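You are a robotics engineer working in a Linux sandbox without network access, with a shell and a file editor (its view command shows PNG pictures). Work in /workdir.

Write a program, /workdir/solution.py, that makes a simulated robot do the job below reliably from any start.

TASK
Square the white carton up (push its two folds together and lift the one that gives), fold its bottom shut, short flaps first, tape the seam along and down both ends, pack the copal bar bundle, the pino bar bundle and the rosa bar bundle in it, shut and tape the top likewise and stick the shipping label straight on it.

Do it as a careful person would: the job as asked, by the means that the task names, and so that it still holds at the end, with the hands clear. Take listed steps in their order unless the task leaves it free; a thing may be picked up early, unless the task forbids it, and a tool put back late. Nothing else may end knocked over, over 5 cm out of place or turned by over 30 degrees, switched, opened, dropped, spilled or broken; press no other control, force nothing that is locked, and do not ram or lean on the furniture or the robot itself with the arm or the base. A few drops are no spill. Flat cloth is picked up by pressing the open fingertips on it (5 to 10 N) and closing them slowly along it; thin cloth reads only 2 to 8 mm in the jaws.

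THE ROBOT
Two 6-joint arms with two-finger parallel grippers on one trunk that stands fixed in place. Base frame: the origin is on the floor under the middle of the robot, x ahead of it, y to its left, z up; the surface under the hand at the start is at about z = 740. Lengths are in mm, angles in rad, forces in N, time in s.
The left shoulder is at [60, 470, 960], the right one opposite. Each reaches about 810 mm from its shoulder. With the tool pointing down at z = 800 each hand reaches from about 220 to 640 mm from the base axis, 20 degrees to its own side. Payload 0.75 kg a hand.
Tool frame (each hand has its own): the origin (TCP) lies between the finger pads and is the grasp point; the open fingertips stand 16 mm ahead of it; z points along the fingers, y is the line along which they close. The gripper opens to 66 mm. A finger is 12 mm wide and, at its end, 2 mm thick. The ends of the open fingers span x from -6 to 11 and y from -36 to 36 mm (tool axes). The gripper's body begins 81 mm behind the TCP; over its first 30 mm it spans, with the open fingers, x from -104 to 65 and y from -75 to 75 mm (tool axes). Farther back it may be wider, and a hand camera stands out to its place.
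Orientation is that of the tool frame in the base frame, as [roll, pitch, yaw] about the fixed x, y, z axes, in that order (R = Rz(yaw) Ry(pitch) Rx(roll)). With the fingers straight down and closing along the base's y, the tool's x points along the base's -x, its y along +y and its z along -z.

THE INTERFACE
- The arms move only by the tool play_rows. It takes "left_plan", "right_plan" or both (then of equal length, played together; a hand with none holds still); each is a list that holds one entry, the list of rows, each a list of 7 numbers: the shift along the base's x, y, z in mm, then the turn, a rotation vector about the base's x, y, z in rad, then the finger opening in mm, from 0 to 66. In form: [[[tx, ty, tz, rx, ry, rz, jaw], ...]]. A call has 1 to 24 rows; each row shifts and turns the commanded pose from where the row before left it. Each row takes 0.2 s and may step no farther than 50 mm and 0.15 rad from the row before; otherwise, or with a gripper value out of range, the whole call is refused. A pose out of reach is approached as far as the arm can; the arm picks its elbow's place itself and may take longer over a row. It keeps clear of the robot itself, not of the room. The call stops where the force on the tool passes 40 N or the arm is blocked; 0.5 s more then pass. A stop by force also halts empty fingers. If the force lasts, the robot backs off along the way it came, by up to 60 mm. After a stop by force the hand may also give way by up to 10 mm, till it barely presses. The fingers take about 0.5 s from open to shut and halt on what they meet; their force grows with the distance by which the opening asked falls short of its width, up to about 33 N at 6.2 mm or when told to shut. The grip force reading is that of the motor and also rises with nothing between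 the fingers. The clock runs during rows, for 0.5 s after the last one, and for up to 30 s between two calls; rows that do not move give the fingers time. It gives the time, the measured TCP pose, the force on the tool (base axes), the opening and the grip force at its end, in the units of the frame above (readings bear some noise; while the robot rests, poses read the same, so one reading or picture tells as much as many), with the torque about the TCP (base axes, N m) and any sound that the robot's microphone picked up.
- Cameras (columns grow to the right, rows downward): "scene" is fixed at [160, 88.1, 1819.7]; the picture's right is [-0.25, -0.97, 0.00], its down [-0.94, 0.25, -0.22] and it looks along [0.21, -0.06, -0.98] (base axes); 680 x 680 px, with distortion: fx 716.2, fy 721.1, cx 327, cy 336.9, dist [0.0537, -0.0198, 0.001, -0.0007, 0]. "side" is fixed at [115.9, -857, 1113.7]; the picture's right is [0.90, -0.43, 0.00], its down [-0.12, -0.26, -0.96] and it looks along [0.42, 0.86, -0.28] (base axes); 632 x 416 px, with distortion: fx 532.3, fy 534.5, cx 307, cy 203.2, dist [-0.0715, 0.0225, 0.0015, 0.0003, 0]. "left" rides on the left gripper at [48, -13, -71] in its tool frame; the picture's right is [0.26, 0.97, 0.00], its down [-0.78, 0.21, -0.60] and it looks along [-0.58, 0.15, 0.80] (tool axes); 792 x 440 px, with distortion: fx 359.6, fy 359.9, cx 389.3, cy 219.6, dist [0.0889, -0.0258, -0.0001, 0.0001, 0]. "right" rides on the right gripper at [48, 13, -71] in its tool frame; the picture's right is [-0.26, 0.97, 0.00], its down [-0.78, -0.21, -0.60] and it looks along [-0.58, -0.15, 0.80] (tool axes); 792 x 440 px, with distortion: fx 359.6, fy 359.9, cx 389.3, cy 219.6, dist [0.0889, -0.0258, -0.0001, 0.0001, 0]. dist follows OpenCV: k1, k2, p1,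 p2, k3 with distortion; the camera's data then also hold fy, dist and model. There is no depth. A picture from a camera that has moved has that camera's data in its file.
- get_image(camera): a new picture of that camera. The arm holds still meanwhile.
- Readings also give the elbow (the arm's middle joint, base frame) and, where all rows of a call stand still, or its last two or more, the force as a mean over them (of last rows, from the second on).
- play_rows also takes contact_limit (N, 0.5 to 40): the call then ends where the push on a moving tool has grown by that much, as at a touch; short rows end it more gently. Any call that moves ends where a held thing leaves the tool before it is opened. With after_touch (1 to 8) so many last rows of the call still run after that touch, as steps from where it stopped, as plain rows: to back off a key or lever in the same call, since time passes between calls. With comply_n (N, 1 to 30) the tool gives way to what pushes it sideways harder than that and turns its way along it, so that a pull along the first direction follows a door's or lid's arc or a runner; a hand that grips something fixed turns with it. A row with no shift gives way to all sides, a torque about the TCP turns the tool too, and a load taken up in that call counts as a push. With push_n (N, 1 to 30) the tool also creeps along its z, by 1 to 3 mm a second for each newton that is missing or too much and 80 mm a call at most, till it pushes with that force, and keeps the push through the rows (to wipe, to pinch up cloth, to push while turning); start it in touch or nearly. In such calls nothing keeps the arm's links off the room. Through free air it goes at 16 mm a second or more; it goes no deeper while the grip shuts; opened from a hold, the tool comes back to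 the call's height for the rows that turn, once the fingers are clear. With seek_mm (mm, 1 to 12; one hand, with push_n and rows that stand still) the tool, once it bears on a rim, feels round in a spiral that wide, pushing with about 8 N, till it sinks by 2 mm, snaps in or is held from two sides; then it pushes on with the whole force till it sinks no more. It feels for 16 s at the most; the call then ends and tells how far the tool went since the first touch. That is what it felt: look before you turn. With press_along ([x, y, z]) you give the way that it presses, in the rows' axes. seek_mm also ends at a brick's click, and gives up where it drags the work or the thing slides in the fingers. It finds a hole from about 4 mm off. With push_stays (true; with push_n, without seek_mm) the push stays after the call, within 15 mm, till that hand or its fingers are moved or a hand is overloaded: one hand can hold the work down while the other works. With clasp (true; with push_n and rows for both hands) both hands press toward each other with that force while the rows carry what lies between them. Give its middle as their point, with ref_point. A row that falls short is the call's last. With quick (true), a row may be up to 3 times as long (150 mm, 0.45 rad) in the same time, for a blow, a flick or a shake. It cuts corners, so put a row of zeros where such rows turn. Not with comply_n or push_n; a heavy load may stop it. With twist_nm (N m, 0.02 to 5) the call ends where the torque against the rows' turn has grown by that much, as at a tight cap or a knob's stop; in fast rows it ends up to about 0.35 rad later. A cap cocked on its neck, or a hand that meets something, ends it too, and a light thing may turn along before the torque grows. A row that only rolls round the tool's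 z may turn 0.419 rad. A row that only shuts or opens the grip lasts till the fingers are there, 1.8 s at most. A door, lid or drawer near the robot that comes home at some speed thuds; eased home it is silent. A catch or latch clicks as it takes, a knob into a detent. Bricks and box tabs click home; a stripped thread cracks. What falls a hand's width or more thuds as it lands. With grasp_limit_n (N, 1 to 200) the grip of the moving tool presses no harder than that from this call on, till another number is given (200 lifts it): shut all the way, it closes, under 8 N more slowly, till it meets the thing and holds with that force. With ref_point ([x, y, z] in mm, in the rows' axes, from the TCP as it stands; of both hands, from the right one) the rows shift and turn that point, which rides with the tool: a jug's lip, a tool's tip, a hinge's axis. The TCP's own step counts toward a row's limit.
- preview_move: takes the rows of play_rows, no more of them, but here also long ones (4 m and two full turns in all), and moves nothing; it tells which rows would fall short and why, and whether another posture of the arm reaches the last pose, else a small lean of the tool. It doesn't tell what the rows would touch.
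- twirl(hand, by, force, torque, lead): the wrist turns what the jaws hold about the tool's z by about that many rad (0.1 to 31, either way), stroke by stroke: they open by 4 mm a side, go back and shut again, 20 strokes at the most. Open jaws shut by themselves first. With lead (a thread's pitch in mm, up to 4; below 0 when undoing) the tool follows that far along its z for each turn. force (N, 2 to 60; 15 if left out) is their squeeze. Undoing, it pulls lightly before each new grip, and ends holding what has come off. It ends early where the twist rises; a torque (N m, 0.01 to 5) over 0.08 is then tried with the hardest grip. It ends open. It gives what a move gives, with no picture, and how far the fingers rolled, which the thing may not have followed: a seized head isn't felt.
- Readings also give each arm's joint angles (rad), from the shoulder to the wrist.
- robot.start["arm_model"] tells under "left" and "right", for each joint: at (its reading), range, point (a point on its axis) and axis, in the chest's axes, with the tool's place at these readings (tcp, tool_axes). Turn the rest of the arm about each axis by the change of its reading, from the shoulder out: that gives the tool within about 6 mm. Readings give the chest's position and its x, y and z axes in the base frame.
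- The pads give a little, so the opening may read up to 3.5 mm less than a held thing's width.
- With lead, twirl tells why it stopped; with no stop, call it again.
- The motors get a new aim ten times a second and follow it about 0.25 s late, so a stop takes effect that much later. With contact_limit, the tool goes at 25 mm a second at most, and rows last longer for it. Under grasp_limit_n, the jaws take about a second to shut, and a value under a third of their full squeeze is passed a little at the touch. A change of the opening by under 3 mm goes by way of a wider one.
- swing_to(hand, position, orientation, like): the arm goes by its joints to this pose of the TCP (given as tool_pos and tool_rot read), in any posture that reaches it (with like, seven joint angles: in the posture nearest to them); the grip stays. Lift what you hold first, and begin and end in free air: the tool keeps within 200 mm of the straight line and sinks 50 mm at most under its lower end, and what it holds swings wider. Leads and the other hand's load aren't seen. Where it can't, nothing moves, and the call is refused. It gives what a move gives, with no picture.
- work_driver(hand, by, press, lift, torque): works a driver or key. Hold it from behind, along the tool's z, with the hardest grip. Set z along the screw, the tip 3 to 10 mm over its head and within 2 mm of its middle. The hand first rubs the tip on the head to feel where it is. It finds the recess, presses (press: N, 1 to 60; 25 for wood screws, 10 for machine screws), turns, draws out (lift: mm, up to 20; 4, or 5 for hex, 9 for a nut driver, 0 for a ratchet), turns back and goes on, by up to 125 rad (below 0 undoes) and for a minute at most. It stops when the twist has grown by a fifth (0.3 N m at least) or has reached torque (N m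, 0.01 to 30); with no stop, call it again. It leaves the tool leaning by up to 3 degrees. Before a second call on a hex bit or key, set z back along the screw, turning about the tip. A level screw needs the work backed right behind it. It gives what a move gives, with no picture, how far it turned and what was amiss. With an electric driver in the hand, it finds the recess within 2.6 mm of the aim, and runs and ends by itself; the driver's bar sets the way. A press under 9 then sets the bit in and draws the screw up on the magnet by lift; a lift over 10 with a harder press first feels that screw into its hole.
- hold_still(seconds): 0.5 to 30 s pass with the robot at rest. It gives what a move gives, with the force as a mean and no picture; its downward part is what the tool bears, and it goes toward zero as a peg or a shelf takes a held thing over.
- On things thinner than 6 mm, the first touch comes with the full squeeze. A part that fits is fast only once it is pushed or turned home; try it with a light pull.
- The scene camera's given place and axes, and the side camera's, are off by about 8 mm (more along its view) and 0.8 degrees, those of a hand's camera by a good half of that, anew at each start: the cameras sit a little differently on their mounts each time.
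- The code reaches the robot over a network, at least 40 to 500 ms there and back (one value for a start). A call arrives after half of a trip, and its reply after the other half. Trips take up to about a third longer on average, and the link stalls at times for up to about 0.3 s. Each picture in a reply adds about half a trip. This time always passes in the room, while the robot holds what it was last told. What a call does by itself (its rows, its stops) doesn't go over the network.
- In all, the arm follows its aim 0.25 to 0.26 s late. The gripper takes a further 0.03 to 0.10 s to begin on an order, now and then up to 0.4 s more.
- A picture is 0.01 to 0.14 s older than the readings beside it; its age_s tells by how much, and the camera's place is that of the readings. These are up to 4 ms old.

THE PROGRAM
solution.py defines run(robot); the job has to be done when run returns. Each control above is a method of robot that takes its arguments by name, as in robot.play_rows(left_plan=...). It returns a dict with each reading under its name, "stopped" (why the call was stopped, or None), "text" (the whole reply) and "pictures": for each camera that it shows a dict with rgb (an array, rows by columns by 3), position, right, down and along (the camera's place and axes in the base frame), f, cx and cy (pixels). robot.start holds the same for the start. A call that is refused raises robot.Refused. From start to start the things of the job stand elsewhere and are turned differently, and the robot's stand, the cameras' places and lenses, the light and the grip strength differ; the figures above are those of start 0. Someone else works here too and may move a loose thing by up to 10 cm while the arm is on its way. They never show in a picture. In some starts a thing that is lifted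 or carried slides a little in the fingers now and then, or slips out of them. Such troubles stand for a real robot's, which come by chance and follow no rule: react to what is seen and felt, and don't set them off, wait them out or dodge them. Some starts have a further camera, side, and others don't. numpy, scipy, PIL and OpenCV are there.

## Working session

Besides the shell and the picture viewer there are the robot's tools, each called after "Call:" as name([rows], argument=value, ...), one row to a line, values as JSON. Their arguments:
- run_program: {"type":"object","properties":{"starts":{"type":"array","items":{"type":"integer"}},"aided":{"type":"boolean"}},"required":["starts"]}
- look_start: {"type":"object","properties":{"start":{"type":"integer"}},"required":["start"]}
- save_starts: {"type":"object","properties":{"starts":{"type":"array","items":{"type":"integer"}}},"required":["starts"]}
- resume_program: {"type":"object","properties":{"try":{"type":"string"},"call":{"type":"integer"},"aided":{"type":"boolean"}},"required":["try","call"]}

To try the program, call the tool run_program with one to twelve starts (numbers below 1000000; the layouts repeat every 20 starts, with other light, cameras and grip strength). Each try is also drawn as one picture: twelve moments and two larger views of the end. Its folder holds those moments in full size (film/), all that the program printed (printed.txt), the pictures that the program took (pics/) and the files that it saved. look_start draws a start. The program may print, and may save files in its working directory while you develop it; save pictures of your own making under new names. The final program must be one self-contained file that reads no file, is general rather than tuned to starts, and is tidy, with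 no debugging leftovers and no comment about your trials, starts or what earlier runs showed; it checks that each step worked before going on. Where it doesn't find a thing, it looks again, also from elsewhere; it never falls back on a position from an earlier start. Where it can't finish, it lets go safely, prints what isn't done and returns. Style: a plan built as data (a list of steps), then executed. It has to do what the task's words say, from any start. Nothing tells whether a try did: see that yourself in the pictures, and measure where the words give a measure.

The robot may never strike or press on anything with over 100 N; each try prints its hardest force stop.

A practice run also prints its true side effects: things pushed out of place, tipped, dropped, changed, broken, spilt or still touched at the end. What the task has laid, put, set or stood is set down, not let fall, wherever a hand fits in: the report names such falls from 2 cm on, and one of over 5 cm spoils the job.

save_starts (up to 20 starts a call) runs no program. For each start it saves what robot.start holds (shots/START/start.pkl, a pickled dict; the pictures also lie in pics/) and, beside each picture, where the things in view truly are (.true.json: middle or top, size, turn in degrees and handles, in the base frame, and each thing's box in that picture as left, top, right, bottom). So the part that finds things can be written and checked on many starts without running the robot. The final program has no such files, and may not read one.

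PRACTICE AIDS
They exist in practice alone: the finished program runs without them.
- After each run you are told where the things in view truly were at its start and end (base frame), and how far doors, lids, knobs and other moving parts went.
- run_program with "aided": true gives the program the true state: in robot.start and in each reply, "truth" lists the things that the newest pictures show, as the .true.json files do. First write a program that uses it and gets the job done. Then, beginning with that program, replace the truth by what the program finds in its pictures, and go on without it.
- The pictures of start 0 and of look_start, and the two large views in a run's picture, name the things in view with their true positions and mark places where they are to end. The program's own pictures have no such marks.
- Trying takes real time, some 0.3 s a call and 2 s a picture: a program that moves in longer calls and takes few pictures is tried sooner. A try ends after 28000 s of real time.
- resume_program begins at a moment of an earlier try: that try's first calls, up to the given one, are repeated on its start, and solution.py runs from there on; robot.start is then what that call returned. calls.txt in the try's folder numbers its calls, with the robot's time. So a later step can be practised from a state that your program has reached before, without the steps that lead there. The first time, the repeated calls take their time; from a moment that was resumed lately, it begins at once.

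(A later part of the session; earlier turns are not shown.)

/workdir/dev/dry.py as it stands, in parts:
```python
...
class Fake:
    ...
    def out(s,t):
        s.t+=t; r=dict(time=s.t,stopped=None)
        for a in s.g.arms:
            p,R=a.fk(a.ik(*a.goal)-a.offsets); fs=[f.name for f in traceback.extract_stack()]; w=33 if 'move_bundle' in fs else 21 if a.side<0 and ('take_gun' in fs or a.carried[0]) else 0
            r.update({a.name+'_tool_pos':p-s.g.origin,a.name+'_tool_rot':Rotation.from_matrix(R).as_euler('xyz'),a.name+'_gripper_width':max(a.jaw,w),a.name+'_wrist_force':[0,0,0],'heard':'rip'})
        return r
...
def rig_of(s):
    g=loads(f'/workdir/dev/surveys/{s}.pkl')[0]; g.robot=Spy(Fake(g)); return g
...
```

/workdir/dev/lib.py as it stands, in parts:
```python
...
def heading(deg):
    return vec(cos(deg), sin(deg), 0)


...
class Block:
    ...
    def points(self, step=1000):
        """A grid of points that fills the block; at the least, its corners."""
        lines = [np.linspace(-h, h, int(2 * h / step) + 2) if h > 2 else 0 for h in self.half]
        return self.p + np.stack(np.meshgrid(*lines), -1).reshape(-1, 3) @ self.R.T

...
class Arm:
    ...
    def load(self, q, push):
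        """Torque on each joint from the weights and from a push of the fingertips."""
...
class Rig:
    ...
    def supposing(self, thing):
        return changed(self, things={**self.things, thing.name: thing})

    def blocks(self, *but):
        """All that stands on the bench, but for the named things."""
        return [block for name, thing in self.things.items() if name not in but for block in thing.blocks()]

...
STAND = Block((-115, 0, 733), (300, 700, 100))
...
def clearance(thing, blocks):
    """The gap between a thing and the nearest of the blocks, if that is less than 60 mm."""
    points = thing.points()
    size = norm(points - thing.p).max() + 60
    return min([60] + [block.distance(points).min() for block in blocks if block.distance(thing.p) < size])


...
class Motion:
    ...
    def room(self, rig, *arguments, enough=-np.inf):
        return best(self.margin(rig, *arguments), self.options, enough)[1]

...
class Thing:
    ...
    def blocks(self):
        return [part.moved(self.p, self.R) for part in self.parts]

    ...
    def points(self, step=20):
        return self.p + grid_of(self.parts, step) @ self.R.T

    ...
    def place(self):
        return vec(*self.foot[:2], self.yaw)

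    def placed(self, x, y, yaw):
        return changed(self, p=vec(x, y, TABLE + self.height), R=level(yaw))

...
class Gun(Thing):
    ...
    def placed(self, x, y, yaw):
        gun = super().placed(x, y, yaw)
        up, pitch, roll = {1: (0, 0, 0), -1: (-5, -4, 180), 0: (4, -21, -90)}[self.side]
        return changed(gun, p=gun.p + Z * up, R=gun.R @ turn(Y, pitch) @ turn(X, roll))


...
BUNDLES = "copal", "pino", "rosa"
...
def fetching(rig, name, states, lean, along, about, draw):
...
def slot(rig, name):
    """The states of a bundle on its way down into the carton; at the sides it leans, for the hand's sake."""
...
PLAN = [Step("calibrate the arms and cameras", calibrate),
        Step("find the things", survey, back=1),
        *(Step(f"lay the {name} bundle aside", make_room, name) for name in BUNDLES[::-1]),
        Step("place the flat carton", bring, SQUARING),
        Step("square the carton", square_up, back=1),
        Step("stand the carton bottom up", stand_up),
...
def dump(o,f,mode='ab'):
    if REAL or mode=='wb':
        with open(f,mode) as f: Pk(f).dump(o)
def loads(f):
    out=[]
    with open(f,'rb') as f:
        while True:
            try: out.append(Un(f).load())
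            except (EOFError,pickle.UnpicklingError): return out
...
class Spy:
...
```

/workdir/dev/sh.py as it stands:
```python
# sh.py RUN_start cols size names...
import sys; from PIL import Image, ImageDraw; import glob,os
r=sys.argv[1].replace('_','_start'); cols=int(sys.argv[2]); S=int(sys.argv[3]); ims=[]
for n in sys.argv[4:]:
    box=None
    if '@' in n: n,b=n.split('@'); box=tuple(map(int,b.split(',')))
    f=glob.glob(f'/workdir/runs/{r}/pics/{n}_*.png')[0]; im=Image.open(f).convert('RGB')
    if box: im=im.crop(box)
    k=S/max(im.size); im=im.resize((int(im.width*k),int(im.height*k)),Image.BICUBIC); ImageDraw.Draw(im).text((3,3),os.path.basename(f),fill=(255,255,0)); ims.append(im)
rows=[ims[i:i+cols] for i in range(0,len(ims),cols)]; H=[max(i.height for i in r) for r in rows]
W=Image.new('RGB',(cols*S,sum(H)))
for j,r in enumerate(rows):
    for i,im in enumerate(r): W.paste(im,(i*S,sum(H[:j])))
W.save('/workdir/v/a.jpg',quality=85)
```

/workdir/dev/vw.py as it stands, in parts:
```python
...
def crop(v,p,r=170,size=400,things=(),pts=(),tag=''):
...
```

View /workdir/runs/084_start129/film.png

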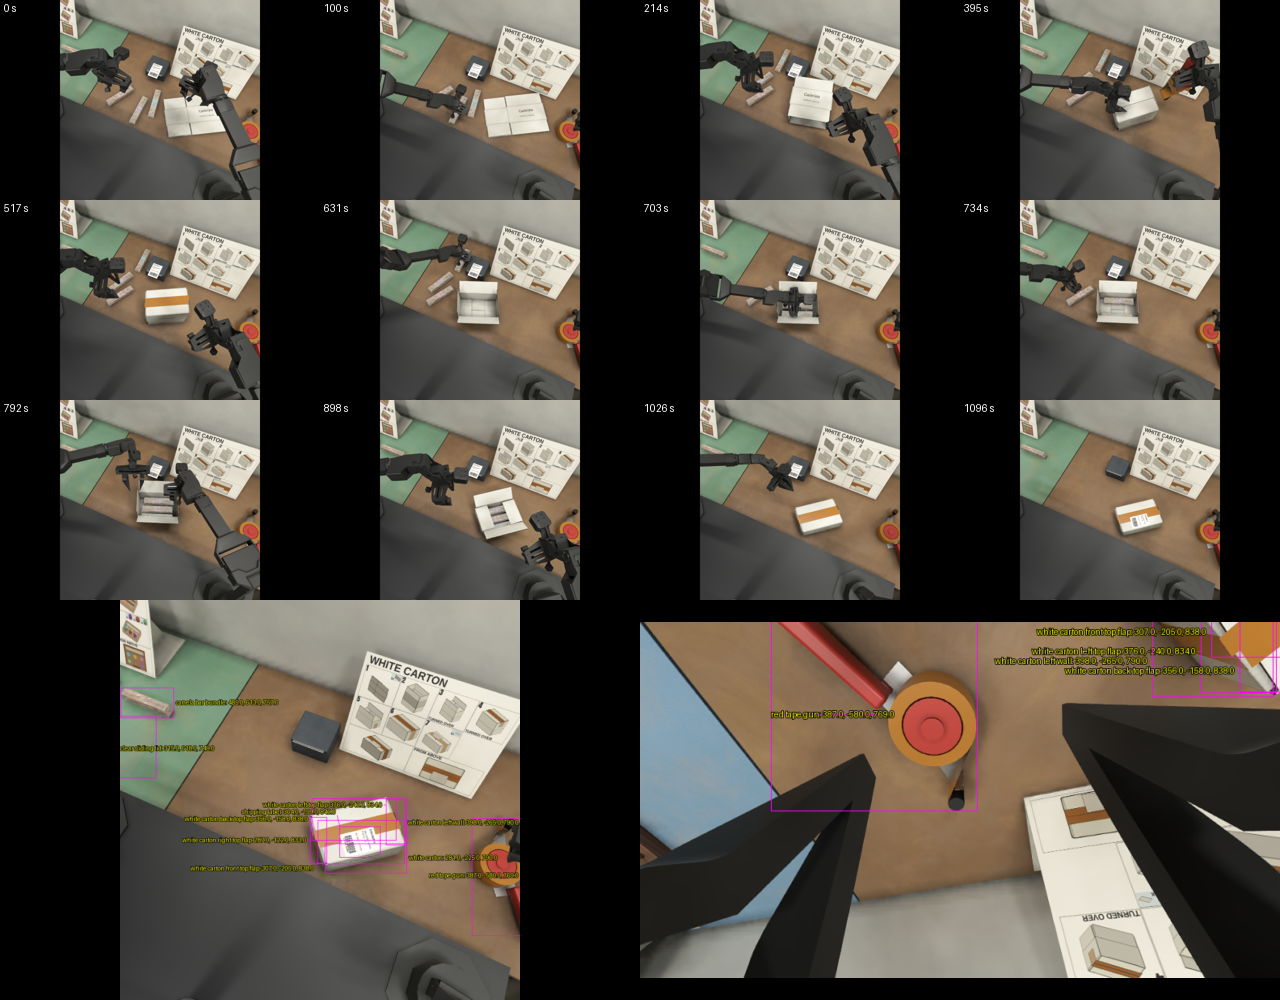

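```bash
cd /workdir; B=150,200,450,500; python3 dev/sh.py 084_129 4 400 373@$B 385@$B 395@$B 402@$B 408@$B 420@$B 427@$B 450@$B 387 397 404 410 386 396 409 421
```

```text
(no output)
```

View /workdir/v/a.jpg

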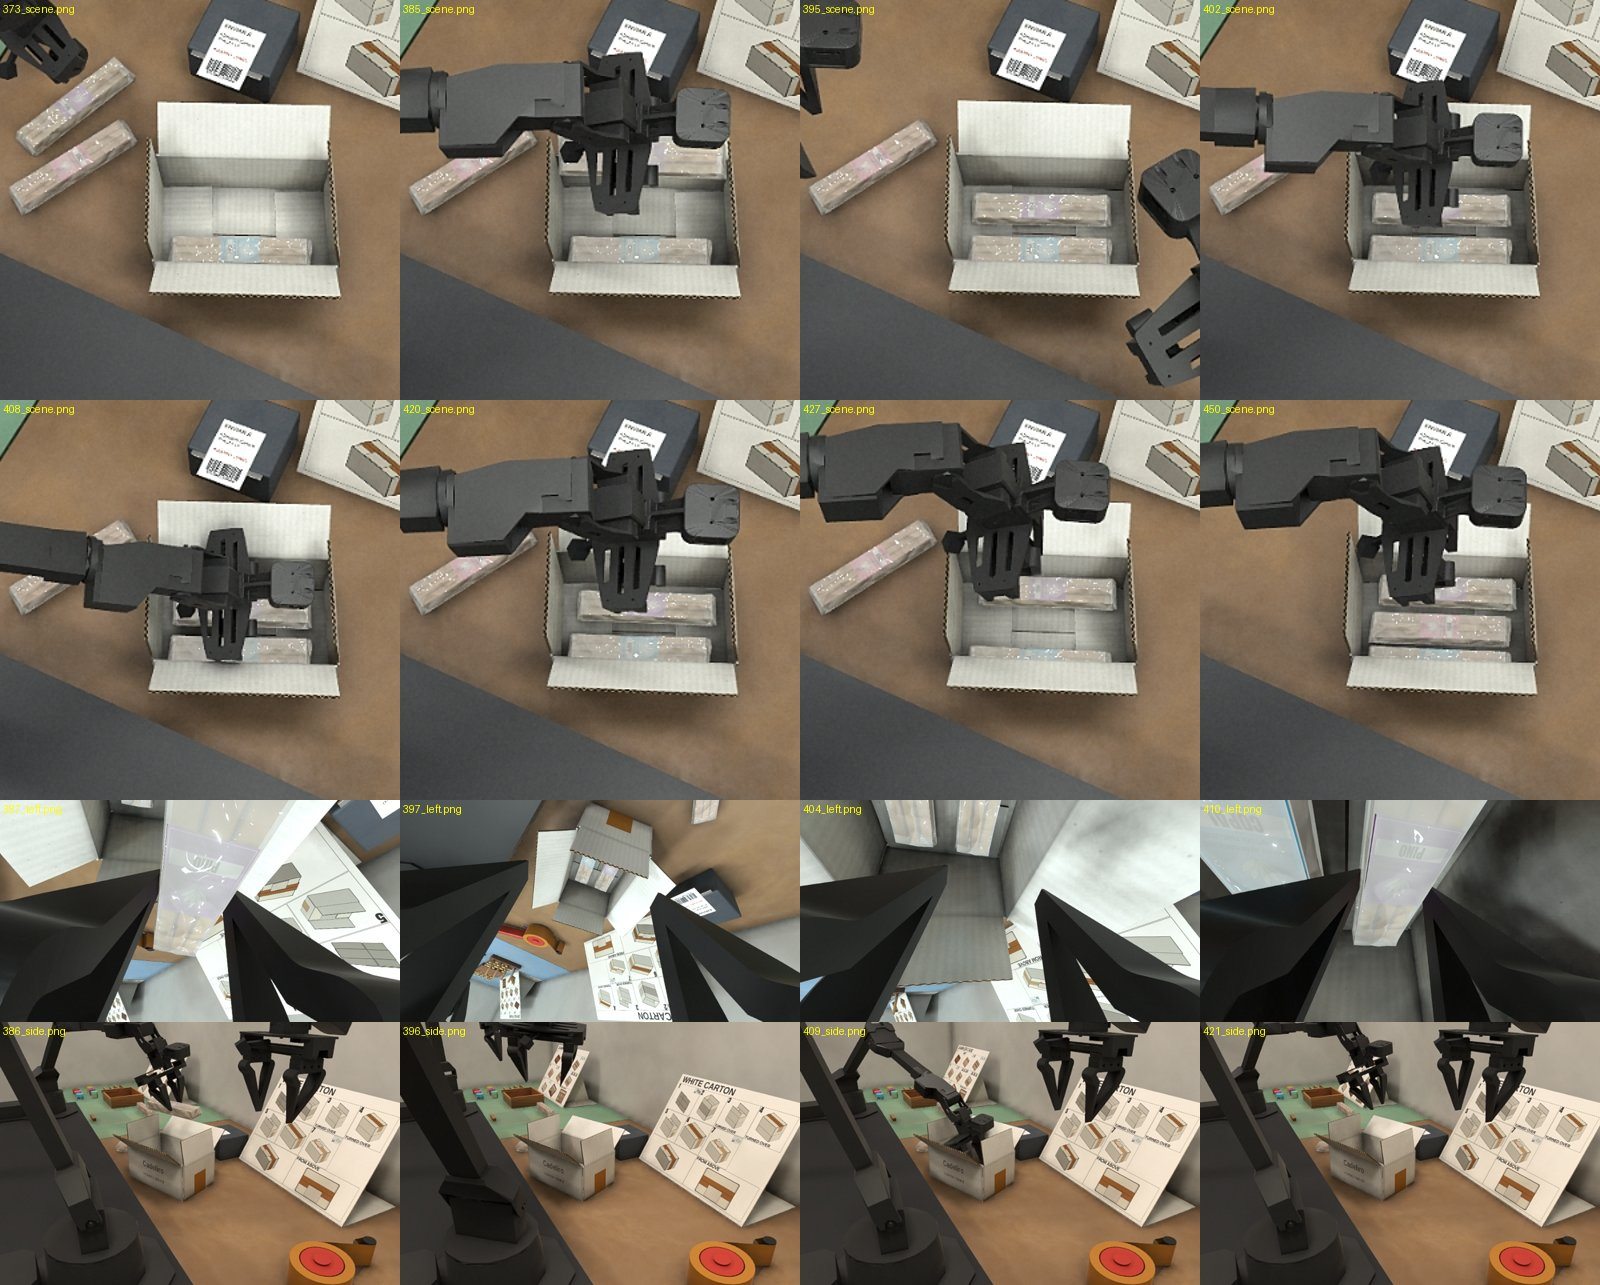

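```bash
cd /workdir/dev; cat src/45_sight*; cat src/60_carton*
```

```text
# ---------------------------------------------------------------- seeing

CELL = 4.0
BENCH_GRID = np.stack(np.meshgrid(np.arange(100, 900, CELL), np.arange(-820, 560, CELL), TABLE,
                                  indexing="ij"), -1)[:, :, 0]


def white_of(views):
    """The colour in which a camera shows white card; if that is overexposed, the bench tells it."""
    points = BENCH_GRID[50:160:2, 90:280:2]
    pixels = 1.0 + np.concatenate([v.rgb[tuple(v.pixels(points[v.shows(points)]).astype(int))] for v in views])
    brownest = np.argsort(pixels[:, 0] / pixels[:, 2])[int(0.65 * len(pixels)):int(0.9 * len(pixels))]
    white = np.median(pixels[brownest], 0) / (0.57, 0.46, 0.363)
    card = pixels[norm(pixels / white - 1) < 0.2]
    return np.median(card, 0) if len(card) > 200 and white.max() < 245 else white


def evidence(views, points, paints, screens=()):
    """From 1 where all the views show the points in those colours to -1 where they show others."""
    votes, weights = 0, 0.02
    for view in views:
        weight = view.shows(points, screens) * unit(view.p - points)[..., 2] ** 2
        votes = votes + weight * (2 * view.painted(points, paints) - 1)
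        weights = weights + weight
    return votes / weights


def sightings(thing, views, others, within=2000):
    """Yield the thing, placed where its marks and a rim of bare bench fit the views best, then next best."""
    marks = thing.marks
    cells = int(max(norm(mark.p[:2]) + norm(mark.half) for mark in marks) / CELL) + 6
    near = np.abs(BENCH_GRID - thing.foot) < within + cells * CELL
    grid = BENCH_GRID[near[:, 0, 0]][:, near[0, :, 1]]
    taken = np.any([block.distance(grid) < 12 for block in others], 0)
    maps = [np.where(taken, -float(paints != "bench"), evidence(views, grid + Z * height, paints, others))
            for height, paints in [(mark.p[2], mark.paints) for mark in marks] + [(0, "bench")]]
    patch = np.stack(np.mgrid[-cells:cells + 1, -cells:cells + 1, :1], -1)[:, :, 0] * CELL
    scores = []
    for yaw in thing.yaws:
        gaps = [mark.distance(patch @ level(yaw) + Z * mark.p[2]) for mark in marks]
        shapes = [gap < 1 for gap in gaps] + [np.abs(np.min(gaps, 0) - 14) < 6]
        *inside, rim = (cv2.filter2D(m, -1, shape / shape.sum(), borderType=cv2.BORDER_CONSTANT)
                        for m, shape in zip(maps, shapes))
        scores.append(np.mean(inside, 0) + np.min(inside, 0) + rim)
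    scores = vec(scores)
    for _ in range(4):
        k, i, j = np.unravel_index(scores.argmax(), scores.shape)
        yield thing.placed(*grid[i, j, :2], thing.yaws[k])
        alike = np.abs(wrap(vec(thing.yaws) - thing.yaws[k], 360)) < 50
        scores[alike[:, None, None] & (norm(grid - grid[i, j]) < 60)] = -np.inf


def outline_profiles(parts, view, others, reach):
    """Look across the parts' outline, wherever the view shows it, for edges within reach.

    Gives for each point its part, its place in that part, the direction across the outline,
    the offsets that were looked at, how much like an edge each is, and the size of a pixel.
    """
    rows = vec([[i, *row] for i, part in enumerate(parts) for row in part.outline((view.p - part.p) @ part.R)])
    index, local = rows[:, 0].astype(int), rows[:, 1:4]
    points = on_parts(parts, index, local)
    out = unit(np.cross(on_parts(parts, index, local + rows[:, 4:]) - points, points - view.p))
    out *= np.sign(((points - on_parts(parts, index, 0 * local)) * out).sum(1))[:, None]
    depth, rays = norm(points - view.p), unit(points + 2.5 * out - view.p)
    seen = view.shows(points, others)
    for i, part in enumerate(parts):
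        alike = vec([15 if other.paints == part.paints else -8 for other in parts])
        seen &= (index == i) | (part.depth(view.p, rays) > depth + alike[index])
    index, local, points, out, pixel = (a[seen] for a in (index, local, points, out, depth / view.K[0, 0]))
    step = np.maximum(0.8 * pixel, reach / 22)
    offsets = np.outer(step, np.arange(-24, 25))
    line = points[:, None] + offsets[..., None] * out[:, None]
    colour, own = view.colours(line), view.painted(line, "")
    for paints in {part.paints for part in parts}:
        some = np.isin(index, [i for i, part in enumerate(parts) if part.paints == paints])
        own[some] = view.painted(line[some], paints)
    change = norm(colour[:, 4:-2] - colour[:, 2:-4]) + 1e-6
    peak = (change / ndimage.maximum_filter1d(change, 7, axis=1)) ** 6
    edge = peak * change**2 / (change**2 + 0.08**2) * own[:, :-6] * np.where(own[:, 6:], 0.4, 1)
    return index, local, out, offsets[:, 3:-3], edge, pixel


def on_parts(parts, index, local):
    p, R = vec([part.p for part in parts]), vec([part.R for part in parts])
    return p[index] + np.einsum("nij,nj->ni", R[index], local)


def outline_edges(thing, views, others, reach):
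    parts = thing.blocks()
    return [np.concatenate(column) for column in zip(*(outline_profiles(parts, v, others, reach) for v in views))]


def confirmed(thing, views, others, slack=1.5):
    """For each point of the thing's outline in each view, whether there is an edge."""
    *_, offsets, edge, pixel = outline_edges(thing, views, others, 0)
    return (edge * (np.abs(offsets) < slack + pixel[:, None])).max(1) > 0.2


def support(thing, views, others, fewest=0):
    """The share of the thing's outline along which the views show an edge; none if too few points are in view."""
    edges = confirmed(thing, views, others)
    return edges.sum() / (len(edges) + 8) if len(edges) >= fewest else 0


def likeliest(things, views, others):
    """The one of the things whose outline explains the most edges and misses the fewest."""
    return max(things, key=lambda thing: (confirmed(thing, views, others, 3) - 0.5).sum())


def fit(thing, views, others, spread, axes=np.eye(3), reaches=(24, 12, 6, 4)):
    """The thing, nudged till its outline lies on the edges in the views.

    spread tells how far its shift (3), turn (3) and shape (5) may be off.
    """
    spread = np.pad(vec(spread), (0, 11 - len(spread)))
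    freedoms = np.diag(spread)[spread > 0]
    x = np.zeros(len(freedoms))
    for reach in reaches:
        index, local, out, offsets, edge, pixel = outline_edges(thing.nudged(x @ freedoms, axes), views, others, reach)
        here, *moved = (on_parts(thing.nudged(y @ freedoms, axes).blocks(), index, local)
                        for y in (x, *(x + 0.01 * np.eye(len(x)))))
        J = np.stack([((points - here) * out).sum(1) / 0.01 for points in moved], 1)
        dx = 0 * x
        for blur in reach * np.geomspace(0.6, 0.25, 8):
            variance = blur**2 + 0.5 * pixel**2
            odds = edge * np.exp(-(offsets - (J @ dx)[:, None]) ** 2 / (2 * variance[:, None])) + 1e-9
            weight = 0.3 * odds.sum(1) / (odds.sum(1) + 0.6) / variance
            found = (odds * offsets).sum(1) / odds.sum(1)
            dx = np.linalg.solve(J.T @ (J * weight[:, None]) + np.eye(len(x)), J.T @ (weight * found) - x)
        x += dx
    return thing.nudged(x @ freedoms, axes)


FLAP_ANGLES = np.arange(-70, 96, 1.5)


def flutes(carton, wall, views, others):
    """How clearly the views show the striped cut edge of an upper flap, for each angle that it may have."""
    parts = carton.blocks()
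    flap = parts.pop(4 + 4 * carton.upper + wall)
    middles = vec([carton.on_flap(-parts[wall].R[:, 2], angle, FLAP)[0] for angle in FLAP_ANGLES])
    points, total = middles[:, None] + np.outer(spaced(flap.half[0] - 3, 1), flap.R[:, 0]), 0
    for view in views:
        shade = np.log(view.colours(points)[..., 0])
        before, here, after = shade[:, :-8], shade[:, 4:-4], shade[:, 8:]   # the flutes are 8 mm apart
        stripes = np.abs(here - (before + after) / 2) - np.abs(after - before)
        total += np.sqrt(np.maximum((stripes * view.shows(points[:, 4:-4], others + parts)).mean(1), 0))
    return ndimage.gaussian_filter1d(total, 0.7)


def reshaped(carton, views, others):
    """The carton, fitted with its upper flaps or, if it lies, its walls at the angles that are seen."""
    if carton.stands:
        for wall in 0, 2, 1, 3:
            clearness = flutes(carton, wall, views, others)
            if clearness.max() > 0.2:
                carton = carton.folded(wall, FLAP_ANGLES[clearness.argmax()])
        return fit(carton, views, others, carton.spread)
    share = support(carton, views, others)
    if share > 0.75:
        return carton
    other = likeliest([changed(carton, opened=angle) for angle in range(2, 105, 3)], views, others)
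    other = fit(other, views, others, other.spread)
    return other if support(other, views, others) > share + 0.08 else carton


def recognise(guesses, views, others, doubted=0):
    """The first guess that fits the views, fitted; the first few are doubted, unless they fit very well."""
    found, most = None, 0.52
    for count, guess in enumerate(guesses):
        thing = fit(guess, views, others, guess.spread)
        if isinstance(thing, Carton) and (count == 0 or support(thing, views, others) > 0.3):
            thing = reshaped(thing, views, others)
        share = support(thing, views, others, 35 if count else 0)
        if share > most:
            found, most = thing, share + 0.03
        if found and (share > 0.8 or count >= doubted):
            break
    return found


@Motion("look at the bench", (210, 270, 150, 340, 430, 550, 60, -100), (1070, 1020), (0, -40, 40, -90))
def viewing(rig, arm, target, swivel, distance, height, roll):
    p = vec(*(target - level(swivel * arm.side) @ arm.toward(target) * distance)[:2], height)
    yield {arm: [Way(p, gaze(arm, p, target, roll), 66, hop=True)]}


def gaze(arm, p, target, roll):
    """The tool rotation at p that shows the target in the hand's camera, beside the fingers."""
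    R = frame(target - p, -Z) @ turn(Z, roll * arm.side)
    return R @ frame(vec(-0.35, 0.09 * arm.side, 0.93), X).T


def overview(rig, target, swivel=0, free=None):
    """Pictures of a place from the fixed cameras and from the free hands, which go to see it."""
    arms = free or rig.arms
    rig.go({arm: viewing.plan(rig, arm, target, swivel)[0][arm] for arm in arms})
    return rig.glance(*arms)


def locate(rig, name, views=None, free=None):
    """Find the named thing in these views, or else in new ones from here and there; give the views."""
    def looks():
        if views:
            yield views, 120
        gathered = []
        for shift, swivel, within in (0, 0, 160), (-120, -30, 2000), (80, 25, 2000):
            newest = overview(rig, thing.foot + vec(shift, 0, min(thing.p[2] - TABLE, 115)), swivel, free)
            gathered += newest
            yield gathered, within
        yield newest, within   # it may have moved meanwhile

    thing, others = rig.things[name], rig.blocks(name)
    for some, within in looks():
        for state in dict.fromkeys((thing, rig.last_seen.get(name, thing))):
            searches = [sightings(guise, some, others, within) for guise in state.guises()]
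            guesses = itertools.chain([state], itertools.chain.from_iterable(zip(*searches)))
            found = recognise(guesses, some, others, len(searches))
            if found:
                rig.last_seen[name] = rig.note(found)
                return some
    raise Trouble(f"the {name} is not to be seen")


def grip_on(rig, arm, name, grip, spread, views):
    """How the hand truly holds the named thing, which it should have in that grip; None if that is not seen."""
    thing, others = rig.things[name].held(arm.tip, arm.pose[1], grip), rig.blocks(name)
    thing = fit(thing, views, others, spread, thing.R)
    return thing.grip(arm.tip, arm.pose[1]) if support(thing, views, others) > 0.33 else None



# ---------------------------------------------------------------- steps: handling the carton

@Motion("drag the flat carton", (25, 38, 47), (25, 10, 38), (0, 45, -45, 85, -85), (190, 130, None), (1, 3, 0.4))
def dragging(rig, place, left_tilt, right_tilt, across, along, bend):
    def at(arm, carton, up=0, **way):
        foot, u, n = carton.axes
        spot = u * (-90 if arm is rig.left else along) + n * across if along else u * WIDTH / 2
        tip = foot + spot + Z * (FLOOR + 1 + up)
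        return Way(tip=tip, R=leaning(arm.toward(tip), left_tilt if arm is rig.left else right_tilt, -Z), **way)

    start, path, arms = rig.carton, rig.carton.sliding(place, bend), rig.arms if along else [rig.right]
    yield {arm: [at(arm, start, 85 + WIDTH * sin(start.opened), jaw=0, hop=True)] for arm in arms}
    yield {arm: [at(arm, start, 8), at(arm, start, push=-10 * Z, rows=3),
                 *(at(arm, carton, push=-10 * Z, speed=60, leaves=carton) for carton in path), stay(),
                 at(arm, path[-1], 10, rows=2), at(arm, path[-1], 90)] for arm in arms}


def by_flap(start, path, turned, shift, tilt, sense):
    """One hand's routes over an upper flap, onto it, and with it along a path; turned tells which flap."""
    def at(carton, up=0, **way):
        point, normal = carton.on_flap(heading(carton.yaw + turned), bent, 46)
        along = unit(np.cross(Z, normal))
        return Way(tip=point + along * shift + Z * up, R=leaning(along, tilt, along * sense), **way)

    bent = np.clip(start.fold(heading(start.yaw + turned)), -15, 15)
    return ([at(start, 70, jaw=44, hop=True)], [at(start, speed=80), stay(), stay(3, jaw=0)],
            [*(at(carton, 7, speed=100, leaves=carton) for carton in (start, *path)),
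             at(path[-1], rows=2), stay(3, jaw=30), at(path[-1], 50, speed=100)])


@Motion("carry the carton by a long flap", (0, 20, -20, 35, -35), (1, -1))
def taking_over(rig, place, tilt, sense):
    for route in by_flap(rig.carton, rig.carton.sliding(place), -90, -60, tilt, sense):
        yield {rig.left: route}


@Motion("carry the carton by its short flaps", (35, 45, 20), (0, 20, 35, -20), (1, -1), (1, -1))
def carrying(rig, place, left_tilt, right_tilt, left_sense, right_sense):
    start, skew = rig.carton, np.clip(rig.carton.opened - 90, -22, 22)
    path = changed(start, opened=90).sliding(place)
    path += [changed(start, opened=90 - skew).placed(*place)] * int(abs(skew)) + path[-1:]
    for routes in zip(by_flap(start, path, 180, -20, left_tilt, left_sense),
                      by_flap(start, path, 0, -20, right_tilt, right_sense)):
        yield dict(zip(rig.arms, routes))


@Motion("slide the carton", (33, 40), (43, 35, 25))
def clasping(rig, place, left_tilt, right_tilt, depth=60):
    def routes(arm, tilt, sense, edge, jaw):
        inward = u * arm.side
        R = leaning(inward, tilt, Z * sense)

        def at(carton, gap, force=0, up=0, **way):
            grip = start.grip(foot + Z * (start.rim - depth) - inward * (END + CARD / 2 + gap) - R[:, 0] * edge, R)
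            return carton.gripped(grip, Z * up, jaw=jaw, push=carton.axes[1] * arm.side * force, **way)

        return ([at(start, 35, up=85, hop=True)],
                [at(start, 10), at(start, 0, 10, speed=15), stay(),
                 *(at(carton, 0, 10, 3, speed=80, leaves=carton) for carton in path),
                 at(path[-1], 12, speed=40), at(path[-1], 45, up=100)])

    start, (foot, u, _), path = rig.carton, rig.carton.axes, rig.carton.sliding(place)
    for both in zip(routes(rig.left, left_tilt, -1, -6, 0), routes(rig.right, right_tilt, 1, 11, 50)):
        yield dict(zip(rig.arms, both))


@Motion("push the carton back", (35, 43, 25, 15), (60, 35, 15))
def shoving(rig, arm, place, tilt, depth):
    for phase in clasping.phases(rig, place, tilt, tilt, depth):
        yield {arm: phase[arm]}


def shove(rig, place):
    """Push the carton along its length toward a place, with one hand."""
    carton, u = rig.carton, rig.carton.axes[1]
    along = (place - carton.place) @ u
    check(carton.stands and abs(along) > 15, "there is no room for the carton")
    arm = rig.left if along > 0 else rig.right
    rig.park(rig.other(arm))
    rig.go(*approach(rig, "carton", shoving, arm, carton.place + along * u))


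# As the carton opens: the angle, the right hand's push along and down, the left hand's, and the speed.
OPENING = ((5, 27, 0, 23, 5, 15), (10, 27, -2, 23, 5, 14), (20, 22, -2, 21, 5, 40), (32, 13, -2, 13, 5, 40),
           (45, 10, 0, 10, 4, 50), (60, 8, 2, 8, 4, 50), (70, 7, 5, 7, 4, 50))
OVERFOLD = (98, 3, 18), (110, 1, 15), (122, 0, 12), (134, 0, 11)


@Motion("square the carton", (33, 40, 26), (25, 20, 30), (-15, 10), (46, 43))
def squaring(rig, left_tilt, right_tilt, across, last_tilt):
    carton, (left, right), (foot, u, n) = rig.carton, rig.arms, rig.carton.axes
    stop = foot + n * across - u * (LENGTH / 2 + 2)
    hinge = foot + n * across + u * (LENGTH / 2 + 2) + 2 * Z

    def fold(angle):
        return hinge + WIDTH * (u * cos(angle) + Z * sin(angle))

    def lifting(angle, along, down, speed=50):
        return Way(tip=fold(angle), push=-u * along - Z * down, speed=speed, leaves=changed(carton, opened=angle))

    def opening(stages):
        return {left: [stay(), *(Way(push=u * along - Z * down) for *_, along, down, _ in stages)],
                right: [stay(), *(lifting(*stage[:3], stage[5]) for stage in stages)]}

    opened = Carton.opened if carton.flat else carton.opened
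    start, stages = fold(opened), [stage for stage in OPENING if stage[0] > opened] or OPENING[-1:]
    yield {left: [Way(tip=stop - 12 * u + 90 * Z, R=leaning(u, left_tilt, -n), jaw=0, hop=True)],
           right: [Way(tip=start + 14 * u + 90 * Z, R=leaning(-u, right_tilt, -n), jaw=0, hop=True)]}
    yield {left: [Way(tip=stop - 12 * u + 16 * Z), Way(by=-12 * Z, rows=3)],
           right: [Way(tip=start + 14 * u + 10 * Z), Way(by=-12 * Z)]}
    yield {arm: [Way(by=-11 * Z)] for arm in rig.arms}   # as far as they may feel for the bench
    yield {left: [Way(tip=stop - 12 * u), Way(tip=stop + 2 * u, speed=15), stay()],
           right: [Way(tip=start + 14 * u, speed=15), Way(tip=start - 2 * u), stay()]}
    squeeze = u * stages[0][1]
    yield {left: [Way(push=squeeze / 5 - 5 * Z), Way(push=0.9 * squeeze - 5 * Z, rows=4)],
           right: [Way(push=-squeeze / 5), Way(push=-squeeze)]}
    yield opening(stages[:-3])
    yield opening(stages[-3:])
    yield {left: [Way(tip=stop + u + 5 * Z, R=leaning(u, last_tilt, -n), push=7 * u, speed=60)]}   # clear of the wall
    yield {left: [Way(push=5 * u), Way(push=2 * u)], right: [lifting(80, 6, 12), lifting(90, 5, 20)]}
    yield {left: [Way(by=15 * Z - 20 * u), Way(by=110 * Z - 105 * u)]}
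    yield {right: [*(lifting(*stage) for stage in OVERFOLD), stay(42),
                   lifting(120, 0, 8), lifting(105, 0, 5), lifting(97, 0, 0),
                   Way(by=8 * u + 25 * Z, speed=60, leaves=changed(carton, opened=88))]}


def square_up(rig):
    """Push the folds together, lift the one that gives, and overfold so that the carton stays square."""
    if rig.carton.opened < 80:
        down, _, touch, squeeze, begin, *lift, leave, overfold = approach(rig, "carton", squaring)
        carton, (left, right), u = rig.carton, rig.arms, rig.carton.axes[1]
        rig.go(down)
        floors = rig.feel_down(left, right) if carton.flat else dict.fromkeys(rig.arms, 0)
        floors[right] += rig.fold_trim
        rig.go({arm: [changed(way, by=Z * floors[arm]) for way in touch[arm][:2]] for arm in rig.arms})
        rig.trim(right, touch[right][1].tip[2] + floors[right])
        touching = {arm: [Way(*arm.goal, speed=50)] for arm in rig.arms}
        rig.go(squeeze)
        if norm(right.pose[0] - right.goal[0]) > 15:
            rig.fold_trim -= 1.2
            raise Trouble("the finger slips over the fold")
        rig.go(begin)
        if norm(left.tip - right.tip) > LENGTH + WIDTH - 6:
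            rig.go(touching)
            rig.note(carton)
            rig.fold_trim += 1.2
            raise Trouble("the fold does not give")
        rig.go(*lift)
        if right.pose[0][2] < right.goal[0][2] - 7:   # the finger has slid down the wall: back into the fold's notch
            rig.go({right: [Way(by=4 * Z, push=-4 * u, rows=5), stay(), lift[-1][right][-1]]})
        rig.go(leave, overfold)
        locate(rig, "carton")
    check(rig.carton.opened > 80, "the carton is not square")


@Motion("stand the carton up", (0, -15, 15, -30, 30), (0, 25, -25), (0, -30, 30), (38, 35))
def upending(rig, place, swivel, ahead, aside, slant):
    lying = changed(rig.carton, opened=max(rig.carton.opened, 80))
    start = lying.shifted(6 * lying.R[:, 1])   # the finger's flank meets the upper flap and sets the grip's depth
    grip = start.parts[5].p + (0, 1.1 * slant - 64, -4), frame(vec(0, sin(slant), -cos(slant)), -Y)
    shift = place + (ahead, aside, swivel - 180) - start.place
    path = [start.rolled(*(start.p[:2] + t * shift[:2]), t * shift[2], -90 * t, 2 + 9 * t) for t in fractions(10)]
    before, after = (carton.R @ grip[1][:, 2] for carton in (start, path[-1]))
    yield {rig.right: [lying.gripped(grip, 70 * Z - 75 * before, jaw=36, hop=True)]}
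    yield {rig.right: [lying.gripped(grip, -75 * before), lying.gripped(grip, -8 * before, speed=90),
                       start.gripped(grip, speed=30), stay(), stay(3, jaw=0),
                       *(carton.brought(grip) for carton in path), path[-1].shifted(-10 * Z).brought(grip, rows=2),
                       stay(3, jaw=30), path[-1].gripped(grip, 10 * Z - 60 * after), Way(by=50 * Z)]}


def stand_up(rig):
    """Take the squared carton by a short bottom flap and stand it on its top flaps."""
    if not rig.carton.stands:
        rig.park(rig.left)
        place, _ = TAPING.best_place(rig.supposing(rig.carton.rolled(0, 0, 180, -90)))
        rig.go(*approach(rig, "carton", upending, place))
        locate(rig, "carton")
    check(rig.carton.stands and rig.carton.upper == BOTTOM, "the carton does not stand bottom up")


@Motion("turn the carton over", (0, -15, 15, -30), (26, 32), (-1, 1))
def turning(rig, swivel, slope, side):
    start, (left, right), (foot, u, n) = rig.carton, rig.arms, rig.carton.axes
    lid = foot + side * 46 * n + Z * (start.rim + 7)   # beside the tape

    def grip(dip=0):
        return start.grip(foot + 86 * u + side * SIDE * n + 20 * Z, leaning(-u, 90 - slope + dip, -Z))

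    path = {t: start.rolled(*start.p[:2], swivel * t, 180 * side * t, 2 + 4 * t) for t in fractions(20)}
    end = path[1].shifted(-6 * Z).folded(path[1].wall(u), 20)   # the inner finger pushes a short flap aside
    yield {left: [Way(tip=lid + 30 * Z, R=leaning(heading(-70), 35, -Z), jaw=0, hop=True)],
           right: [start.gripped(grip(), 50 * u + 80 * Z, jaw=26, hop=True), start.gripped(grip(), 50 * u + 40 * Z)]}
    yield {left: [Way(tip=lid + 2 * Z), Way(tip=lid - 2 * Z, push=-20 * Z, rows=3)],
           right: [start.gripped(grip(), 45 * u), stay(), start.gripped(grip(), 25 * u, speed=30),
                   start.gripped(grip(), push=-4 * u, speed=30), stay(), stay(3, jaw=0)]}
    yield {left: [Way(by=30 * Z), Way(by=80 * Z + 160 * Y)]}
    yield {right: [*(carton.brought(grip(75 * max(t - 0.8, 0))) for t, carton in path.items()), end.brought(grip(15))]}
    yield {right: [stay(3, jaw=16), Way(by=30 * Z + 8 * u, speed=80),
                   Way(by=70 * Z + 10 * u, R=end.gripped(grip(35)).R, speed=80)]}


def turn_over(rig):
    """Roll the carton over by a top flap; the left hand takes it over before the right lets go."""
    if rig.carton.upper == BOTTOM:
        *roll, let_go = approach(rig, "carton", turning)
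        before = rig.carton
        rig.go(*roll)
        lag = rig.right.pose[0] - rig.right.goal[0]
        if lag[2] > 14:   # an edge of the carton has stuck on the bench
            rig.go({rig.right: [Way(by=lag + 15 * Z, speed=80), stay(3), Way(*rig.right.goal, speed=40), stay()]})
        if shows_tape(rig.glance(), before, before.foot + Z * before.rim, Z):
            rig.note(before)
            raise Trouble("the carton has not come along")
        take, carry = approach(rig, "carton", taking_over, PACKING.best_place(rig)[0], free=[rig.left])
        rig.go(take, let_go, {rig.right: [Way(by=60 * Z - 50 * rig.right.toward(rig.right.tip))]}, carry)
        locate(rig, "carton")
    check(rig.carton.stands and rig.carton.upper == TOP, "the carton does not stand top up")
```

```bash
cd /workdir/dev; export OMP_NUM_THREADS=1; nproc; sed -n '1,/^class Gun/p' src/40_things.py; sed -n '/^class Carton/,$p' src/40_things.py
```

```text
1
# ---------------------------------------------------------------- the things

PALE = "card wrap pino rosa"
STEEL = PALE + " copal slate blue"


@functools.lru_cache(64)
def grid_of(parts, step):
    return np.concatenate([part.points(step) for part in parts])


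class Thing:
    """Something made of parts. Marks are level patches of colour by which it is first spotted."""

    parts = marks = ()
    yaws = range(-180, 180, 5)
    spread = 10, 10, 1.5, 0, 0, 4   # how far it may be shifted and turned from where it is expected
    height = 0                      # of its origin, as it lies on the bench at first

    def __init__(self, name, p=None, R=np.eye(3)):
        self.name, self.p, self.R = name, Z * (TABLE + self.height) if p is None else p, R

    def blocks(self):
        return [part.moved(self.p, self.R) for part in self.parts]

    def firm_blocks(self):
        return self.blocks()

    def guises(self):
        """The ways in which it may lie, wherever that is."""
        return [self]

    def points(self, step=20):
        return self.p + grid_of(self.parts, step) @ self.R.T

    @property
    def yaw(self):
        return yaw_of(self.R[:, 0])

    @property
    def foot(self):
        return vec(*self.p[:2], TABLE)

    @property
    def place(self):
        return vec(*self.foot[:2], self.yaw)

    def placed(self, x, y, yaw):
        return changed(self, p=vec(x, y, TABLE + self.height), R=level(yaw))

    def shifted(self, shift):
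        return changed(self, p=self.p + shift)

    def sliding(self, place, bend=1):
        """Its states on a way to a place; with a bend over 1 it goes along x first, under 1 along y."""
        return [self.placed(*(self.place + (place - self.place) * t ** vec(1 / bend, bend, 1))) for t in fractions(8)]

    def nudged(self, x, axes):
        return changed(self, p=self.p + axes @ x[:3], R=spin(axes @ np.radians(x[3:6])) @ self.R)

    def grip(self, tip, R):
        """A place of the fingertips and a turn of the tool, in the thing's own axes."""
        return (tip - self.p) @ self.R, self.R.T @ R

    def gripped(self, grip, off=NO_PUSH, **way):
        """The way at which a hand has that grip on it, or is off it by a shift."""
        return Way(tip=self.p + self.R @ grip[0] + off, R=self.R @ grip[1], **way)

    def brought(self, grip, **way):
        """The way at which a hand with that grip has brought it here."""
        return self.gripped(grip, leaves=self, **way)

    def held(self, tip, tool, grip):
        """The thing, where it is in that grip with the fingertips there and the tool turned so."""
        R = tool @ grip[1].T
        return changed(self, p=tip - R @ grip[0], R=R)


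class Bundle(Thing):
    yaws = range(-90, 90, 4)
    top = "band"   # what it shows upward: its band, the orange stripes of its underside, or a plain flank
    flat = Block((0, 0, 12.5), (86.5, 17, 12), PALE + " copal")
    on_edge = Block((0, 0, 17), (86.5, 12, 17), PALE + " copal")

    def guises(self):
        return [changed(self, top=top) for top in ("band", "stripes", "flank")]

    @property
    def parts(self):
        return self.on_edge if self.top == "flank" else self.flat,

    @property
    def marks(self):
        if self.top == "flank":
            return Block((0, 0, 28), (83, 9, 0), PALE),
        if self.top == "stripes":
            stripes = (Block((0, y, 24), (70, 2, 0), "bench tape") for y in (12, -12))
            return Block((0, 0, 24), (83, 6, 0), PALE), *stripes
        return Block((0, 0, 20), (83, 13, 0), PALE + " copal"), Block((0, 0, 20), (20, 13, 0), self.name)


class Label(Thing):
    """Its x points from the edge that overhangs the feeder to the far edge."""

    parts = Block((0, 0, 0), (45, 30, 0.1), "card"),


class Feeder(Thing):
    outlet = vec(-38, 0, 75)
    parts = Block((4.5, 0, 37), (54, 59, 37), "slate black"), Label.parts[0].moved(outlet, np.eye(3))
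    marks = (Block((30, 0, 75), (24, 55, 0), "slate"), Block((-20, 46, 75), (25, 10, 0), "slate"),
             Block((-20, -46, 75), (25, 10, 0), "slate"), Block(outlet, (41, 26, 0), "card"))

    @property
    def label(self):
        return Label("label", self.p + self.R @ self.outlet, self.R)


class Leaflet(Thing):
    yaws = range(-40, 41, 3)
    parts = Block((-21, 0, 132.5), (1, 210, 151), "card", turn(Y, 30)),
    marks = (Block((-80, 0, 0), (15, 205, 0), PALE),
             Block((-80, 228, 0), (16, 12, 0), "bench"), Block((-80, -228, 0), (16, 12, 0), "bench"))


class Gun(Thing):
class Carton(Thing):
    """Its x runs along it, y from bottom to top, z from the front wall to the back wall."""

    yaws = range(-150, -9, 3)
    height = WIDTH / 2 + CARD   # its origin is the middle that it has when square
    opened = 2.0                # angle between the front wall and the end walls
    flaps = np.zeros((2, 4))    # folded inward, by end and wall

    @property
    def parts(self):
        return carton_parts(self.opened, tuple(self.flaps.flat))

    def firm_blocks(self):
        return self.folded(LONG, -150).blocks()

    @property
    def marks(self):
        if self.opened < 45:
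            return Block((WIDTH / 2, 0, 10), (165, 108, 0), "card"),
        return Block((0, 0, 45), (END, SIDE if self.stands else 110, 0), PALE + " tape"),

    @property
    def spread(self):
        if self.stands:
            return 10, 10, 1.5, 1, 1, 4, 2, *[1.5 if self.folds.min() > 80 else 6, 1.5] * 2
        return 10, 10, 1, 0, 0, 4, 1 + self.opened / 20

    @property
    def flat(self):
        return self.opened < 7

    @property
    def stands(self):
        return abs(self.R[2, 1]) > 0.7

    @property
    def upper(self):
        return TOP if self.R[2, 1] > 0 else BOTTOM

    @property
    def folds(self):
        return self.flaps[self.upper]

    @property
    def rim(self):
        """Height of the upper long creases over the bench."""
        return 2 * LONG_CREASE + (CARD / 2 if self.upper == TOP else FLAP)

    @property
    def yaw(self):
        """Heading of the long axis, toward the robot's right."""
        return wrap(super().yaw + 70, 180) - 70

    @property
    def foot(self):
        middle = self.p + self.stands * self.R[:, 0] * WIDTH / 2 * cos(self.opened)
        return vec(*middle[:2], TABLE)

    @property
    def axes(self):
        """The foot, the long axis and the level axis across it, which points away from the robot."""
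        return self.foot, heading(self.yaw), heading(self.yaw + 90)

    def wall(self, outward):
        """The number of the wall that faces that way."""
        return int(np.argmax(vec(-Z, X, Z, -X) @ (outward @ self.R)))

    def fold(self, outward):
        """How far the upper flap of that wall is folded in."""
        return self.folds[self.wall(outward)]

    def on_flap(self, outward, angle, radius):
        """A point on the upper flap of that wall, were it folded so far, and the normal of its outer face."""
        wall = self.blocks()[self.wall(outward)]
        hinge = vec(*wall.p[:2], TABLE + self.rim - LONG_CREASE + wall.half[1])
        outward = heading(yaw_of(-wall.R[:, 2]))
        return hinge + radius * (Z * cos(angle) - outward * sin(angle)), outward * cos(angle) + Z * sin(angle)

    def placed(self, x, y, yaw):
        R = level(yaw - self.yaw)
        return changed(self, p=vec(x, y, TABLE) + R @ (self.p - self.foot), R=R @ self.R)

    def rolled(self, x, y, swivel, roll, lift=0):
        """Rolled about its long axis and turned about the upright, with its lowest edge lift over the bench."""
        carton = changed(self, p=vec(x, y, 0), R=level(swivel) @ turn(self.axes[1], roll) @ self.R)
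        return carton.shifted(Z * (TABLE + lift - carton.points(1000)[:, 2].min()))

    def folded(self, which, angle):
        flaps = self.flaps.copy()
        flaps[self.upper, which] = angle
        return changed(self, flaps=flaps)

    def nudged(self, x, axes):
        carton = self.folded(slice(4), self.folds + x[7:11])
        return changed(Thing.nudged(carton, x, axes), opened=self.opened + x[6])
```

```bash
cd /workdir/dev; export OMP_NUM_THREADS=1; cat > mcs.py <<'E'
# store dry states before bundle steps
from dry import *
import pickle, copy
def h(s):
    g=rig_of(s); out={}; lib.log=lambda *a:None
    for i,st in enumerate(PLAN):
        if i<2: continue
        r=g.robot; g.robot=None; out[st.title]=pickle.dumps(g); g.robot=r
        try: st.action(g,*st.arguments)
        except Trouble as e: break
    pickle.dump(out,open(f'/tmp/st{s}.pkl','wb'))
def state(s,title):
    g=pickle.loads(pickle.load(open(f'/tmp/st{s}.pkl','rb'))[title]); g.robot=Spy(Fake(g)); return g
if __name__=='__main__':
    from multiprocessing import Pool
    Pool(2).map(h,range(20,40),1)
E
time python3 mcs.py; ls -la /tmp/st2*.pkl | head -3
```

```text
-rw-r--r-- 1 agent agent 2362934 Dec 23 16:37 /tmp/st20.pkl
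-rw-r--r-- 1 agent agent 2357871 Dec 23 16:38 /tmp/st21.pkl
-rw-r--r-- 1 agent agent 2362799 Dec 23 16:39 /tmp/st22.pkl
real	9m24.574s
user	18m11.784s
sys	0m0.365s
```

```bash
cd /workdir/dev; export OMP_NUM_THREADS=1; cat > mc.py <<'E'
from mcs import *
import builtins; P_=builtins.print
def cases(s,title,name,count):
    g=state(s,title); rng=np.random.default_rng(s); b=g.things[name]; k=0
    for _ in range(300):
        m=b.placed(*b.place+rng.uniform(40,100)*heading(rng.uniform(0,360))+Z*rng.uniform(-15,15))
        if clearance(m,g.blocks(name)+[STAND])>8 and m.points()[:,0].min()>g.bench_front-40:
            yield g.supposing(m); k+=1
            if k==count: return
def h(s):
    lib.log=lambda *a:None; out=[]
    for name in BUNDLES:
        for g in cases(s,f'pack the {name} bundle',name,6):
            r=fetching.room(g,name,slot(g,name),enough=-3.01); b=g.things[name]
            out.append((s,name,r>-3,b.place.round(),{n:round(clearance(b,t.blocks())) for n,t in g.things.items() if n!=name and clearance(b,t.blocks())<59}))
    return out
if __name__=='__main__':
    from multiprocessing import Pool
    R=sum(Pool(2).map(h,range(20,40),1),[]); P_(np.mean([r[2] for r in R]))
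    pickle.dump(R,open('/tmp/mc.pkl','wb'))
    for r in R:
        if not r[2]: P_(*r[:2],*r[3:])
E
time python3 mc.py
```

```text
0.925
21 copal [536. 265.  16.] {'feeder': 12}
22 pino [302.  82.   7.] {'carton': 11}
24 pino [474. 279.  20.] {'feeder': 19, 'rosa': 42}
25 pino [650. 170.  16.] {'feeder': 30, 'rosa': 59}
25 pino [662. 171.  16.] {'feeder': 29}
25 pino [578. 127.  27.] {'feeder': 15}
25 pino [686. 179.  13.] {'feeder': 34}
26 pino [289.  77.  19.] {'carton': 30}
26 pino [332.  90.  14.] {'carton': 25}
26 pino [321.  92.  14.] {'carton': 29}
27 copal [594. 205.   9.] {'feeder': 13}
28 pino [580. 224.  39.] {'feeder': 22}
29 copal [660. 143.  13.] {'feeder': 13}
29 copal [704. 140.   3.] {'feeder': 24}
29 copal [563. 129.   7.] {'feeder': 15, 'pino': 26, 'rosa': 58}
29 copal [580. 139.  14.] {'feeder': 16, 'pino': 29}
30 copal [329. 460.  -5.] {}
30 pino [330. 102.  11.] {'carton': 33}
32 pino [645. 100.  -3.] {'feeder': 42}
32 pino [674. 145.  -1.] {}
32 pino [666. 119. -10.] {}
33 copal [215. 245. -93.] {}
33 pino [495. 104.   8.] {'feeder': 19, 'carton': 27, 'rosa': 21}
39 copal [306. 417.  -8.] {}
39 copal [299. 422.  -3.] {}
39 copal [333. 428.  -4.] {}
39 pino [427. 135. -85.] {'feeder': 25, 'carton': 22, 'rosa': 48}
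real	0m7.448s
user	0m13.175s
sys	0m0.190s
```

```bash
cd /workdir; cat > dev/ends.py <<'E'
# ends.py RUN: last hand/scene pictures of each start
import sys,glob,os; from PIL import Image, ImageDraw
ds=sorted(glob.glob(f'/workdir/runs/{sys.argv[1]}_start*')); ds=[d for d in ds if 'is packed' in open(d+'/printed.txt').read()]
w,h=400,222; W=Image.new('RGB',(4*w,h*((len(ds)+1)//2)))
for i,d in enumerate(ds):
    fs=sorted(glob.glob(d+'/pics/*.png'),key=lambda f:int(os.path.basename(f).split('_')[0]))
    for k,c in enumerate(('left','right')):
        im=Image.open([f for f in fs if c in f][-1]).convert('RGB').crop((150,0,642,273)).resize((w,h),Image.BICUBIC); ImageDraw.Draw(im).text((3,3),d[-3:]+c,fill=(255,255,0))
        W.paste(im,((i%2*2+k)*w,i//2*h))
W.save('/workdir/v/a.jpg',quality=88)
E
python3 dev/ends.py 084; sed -n '/^def survey/,$p' dev/src/50_start.py; cat dev/ed.py
```

```text
def survey(rig):
    """Find the things on the bench, and the bench's height and extent."""
    views, rig.album = rig.album + [rig.look(arm.name) for arm in rig.arms], []
    rig.whites = {name: white_of([v for v in views if v.name == name]) for name in rig.camera_errors}
    views = [view.develop(rig.whites[view.name]) for view in views if view.name != "side"]
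    rig.things, heights = {}, []
    for thing in Gun("gun"), Feeder("feeder"), Carton("carton"), Leaflet("leaflet"), *map(Bundle, BUNDLES):
        others, doubted = rig.blocks(), 0 if thing.name in BUNDLES else 3   # the bundles have one outline
        found = recognise(sightings(thing, views, others), views, others, doubted)
        for y in -150, 150, -400:
            if not found:
                views += overview(rig, vec(480, y, TABLE))
                found = recognise(sightings(thing, views, others), views, others, doubted)
        check(found or thing.name == "leaflet", f"the {thing.name} is not to be seen")
        if found:
            heights.append(fit(rig.note(found), views, others, (3, 3, 6), reaches=(8, 4)).p[2] - thing.p[2])
    shift = -Z * np.median(heights)
    rig.shift_origin(shift)
    for view in views:
        view.p = view.p + shift
    for name, thing in rig.things.items():
        thing = changed(thing, p=thing.foot + Z * thing.height)
        rig.note(fit(thing, views, rig.blocks(name), (3, 3, 0, 0, 0, 1), reaches=(6, 4)))
    if "side" in rig.fixed_cameras:   # it has too few features in common with the other cameras
        align(rig, rig.look("side"))
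    rig.things["gun"].home = rig.things["gun"].place
    rig.bare = evidence(views, BENCH_GRID, "bench", rig.blocks()) > 0


def ed(f,*pairs):
    f=f if '/' in f or f.endswith('.py') else __import__('glob').glob(f'/workdir/dev/src/{f}*')[0]; s=open(f).read()
    for a,b in zip(pairs[::2],pairs[1::2]):
        if '...' in a and a not in s:
            x,y=a.split('...',1) if a.count('...')==1 else a.split('…'); i=s.index(x); j=s.index(y,i+len(x)); s=s[:i]+b+s[j+len(y):]
        else:
            assert s.count(a)==1,(s.count(a),a); s=s.replace(a,b)
    open(f,'w').write(s)
```

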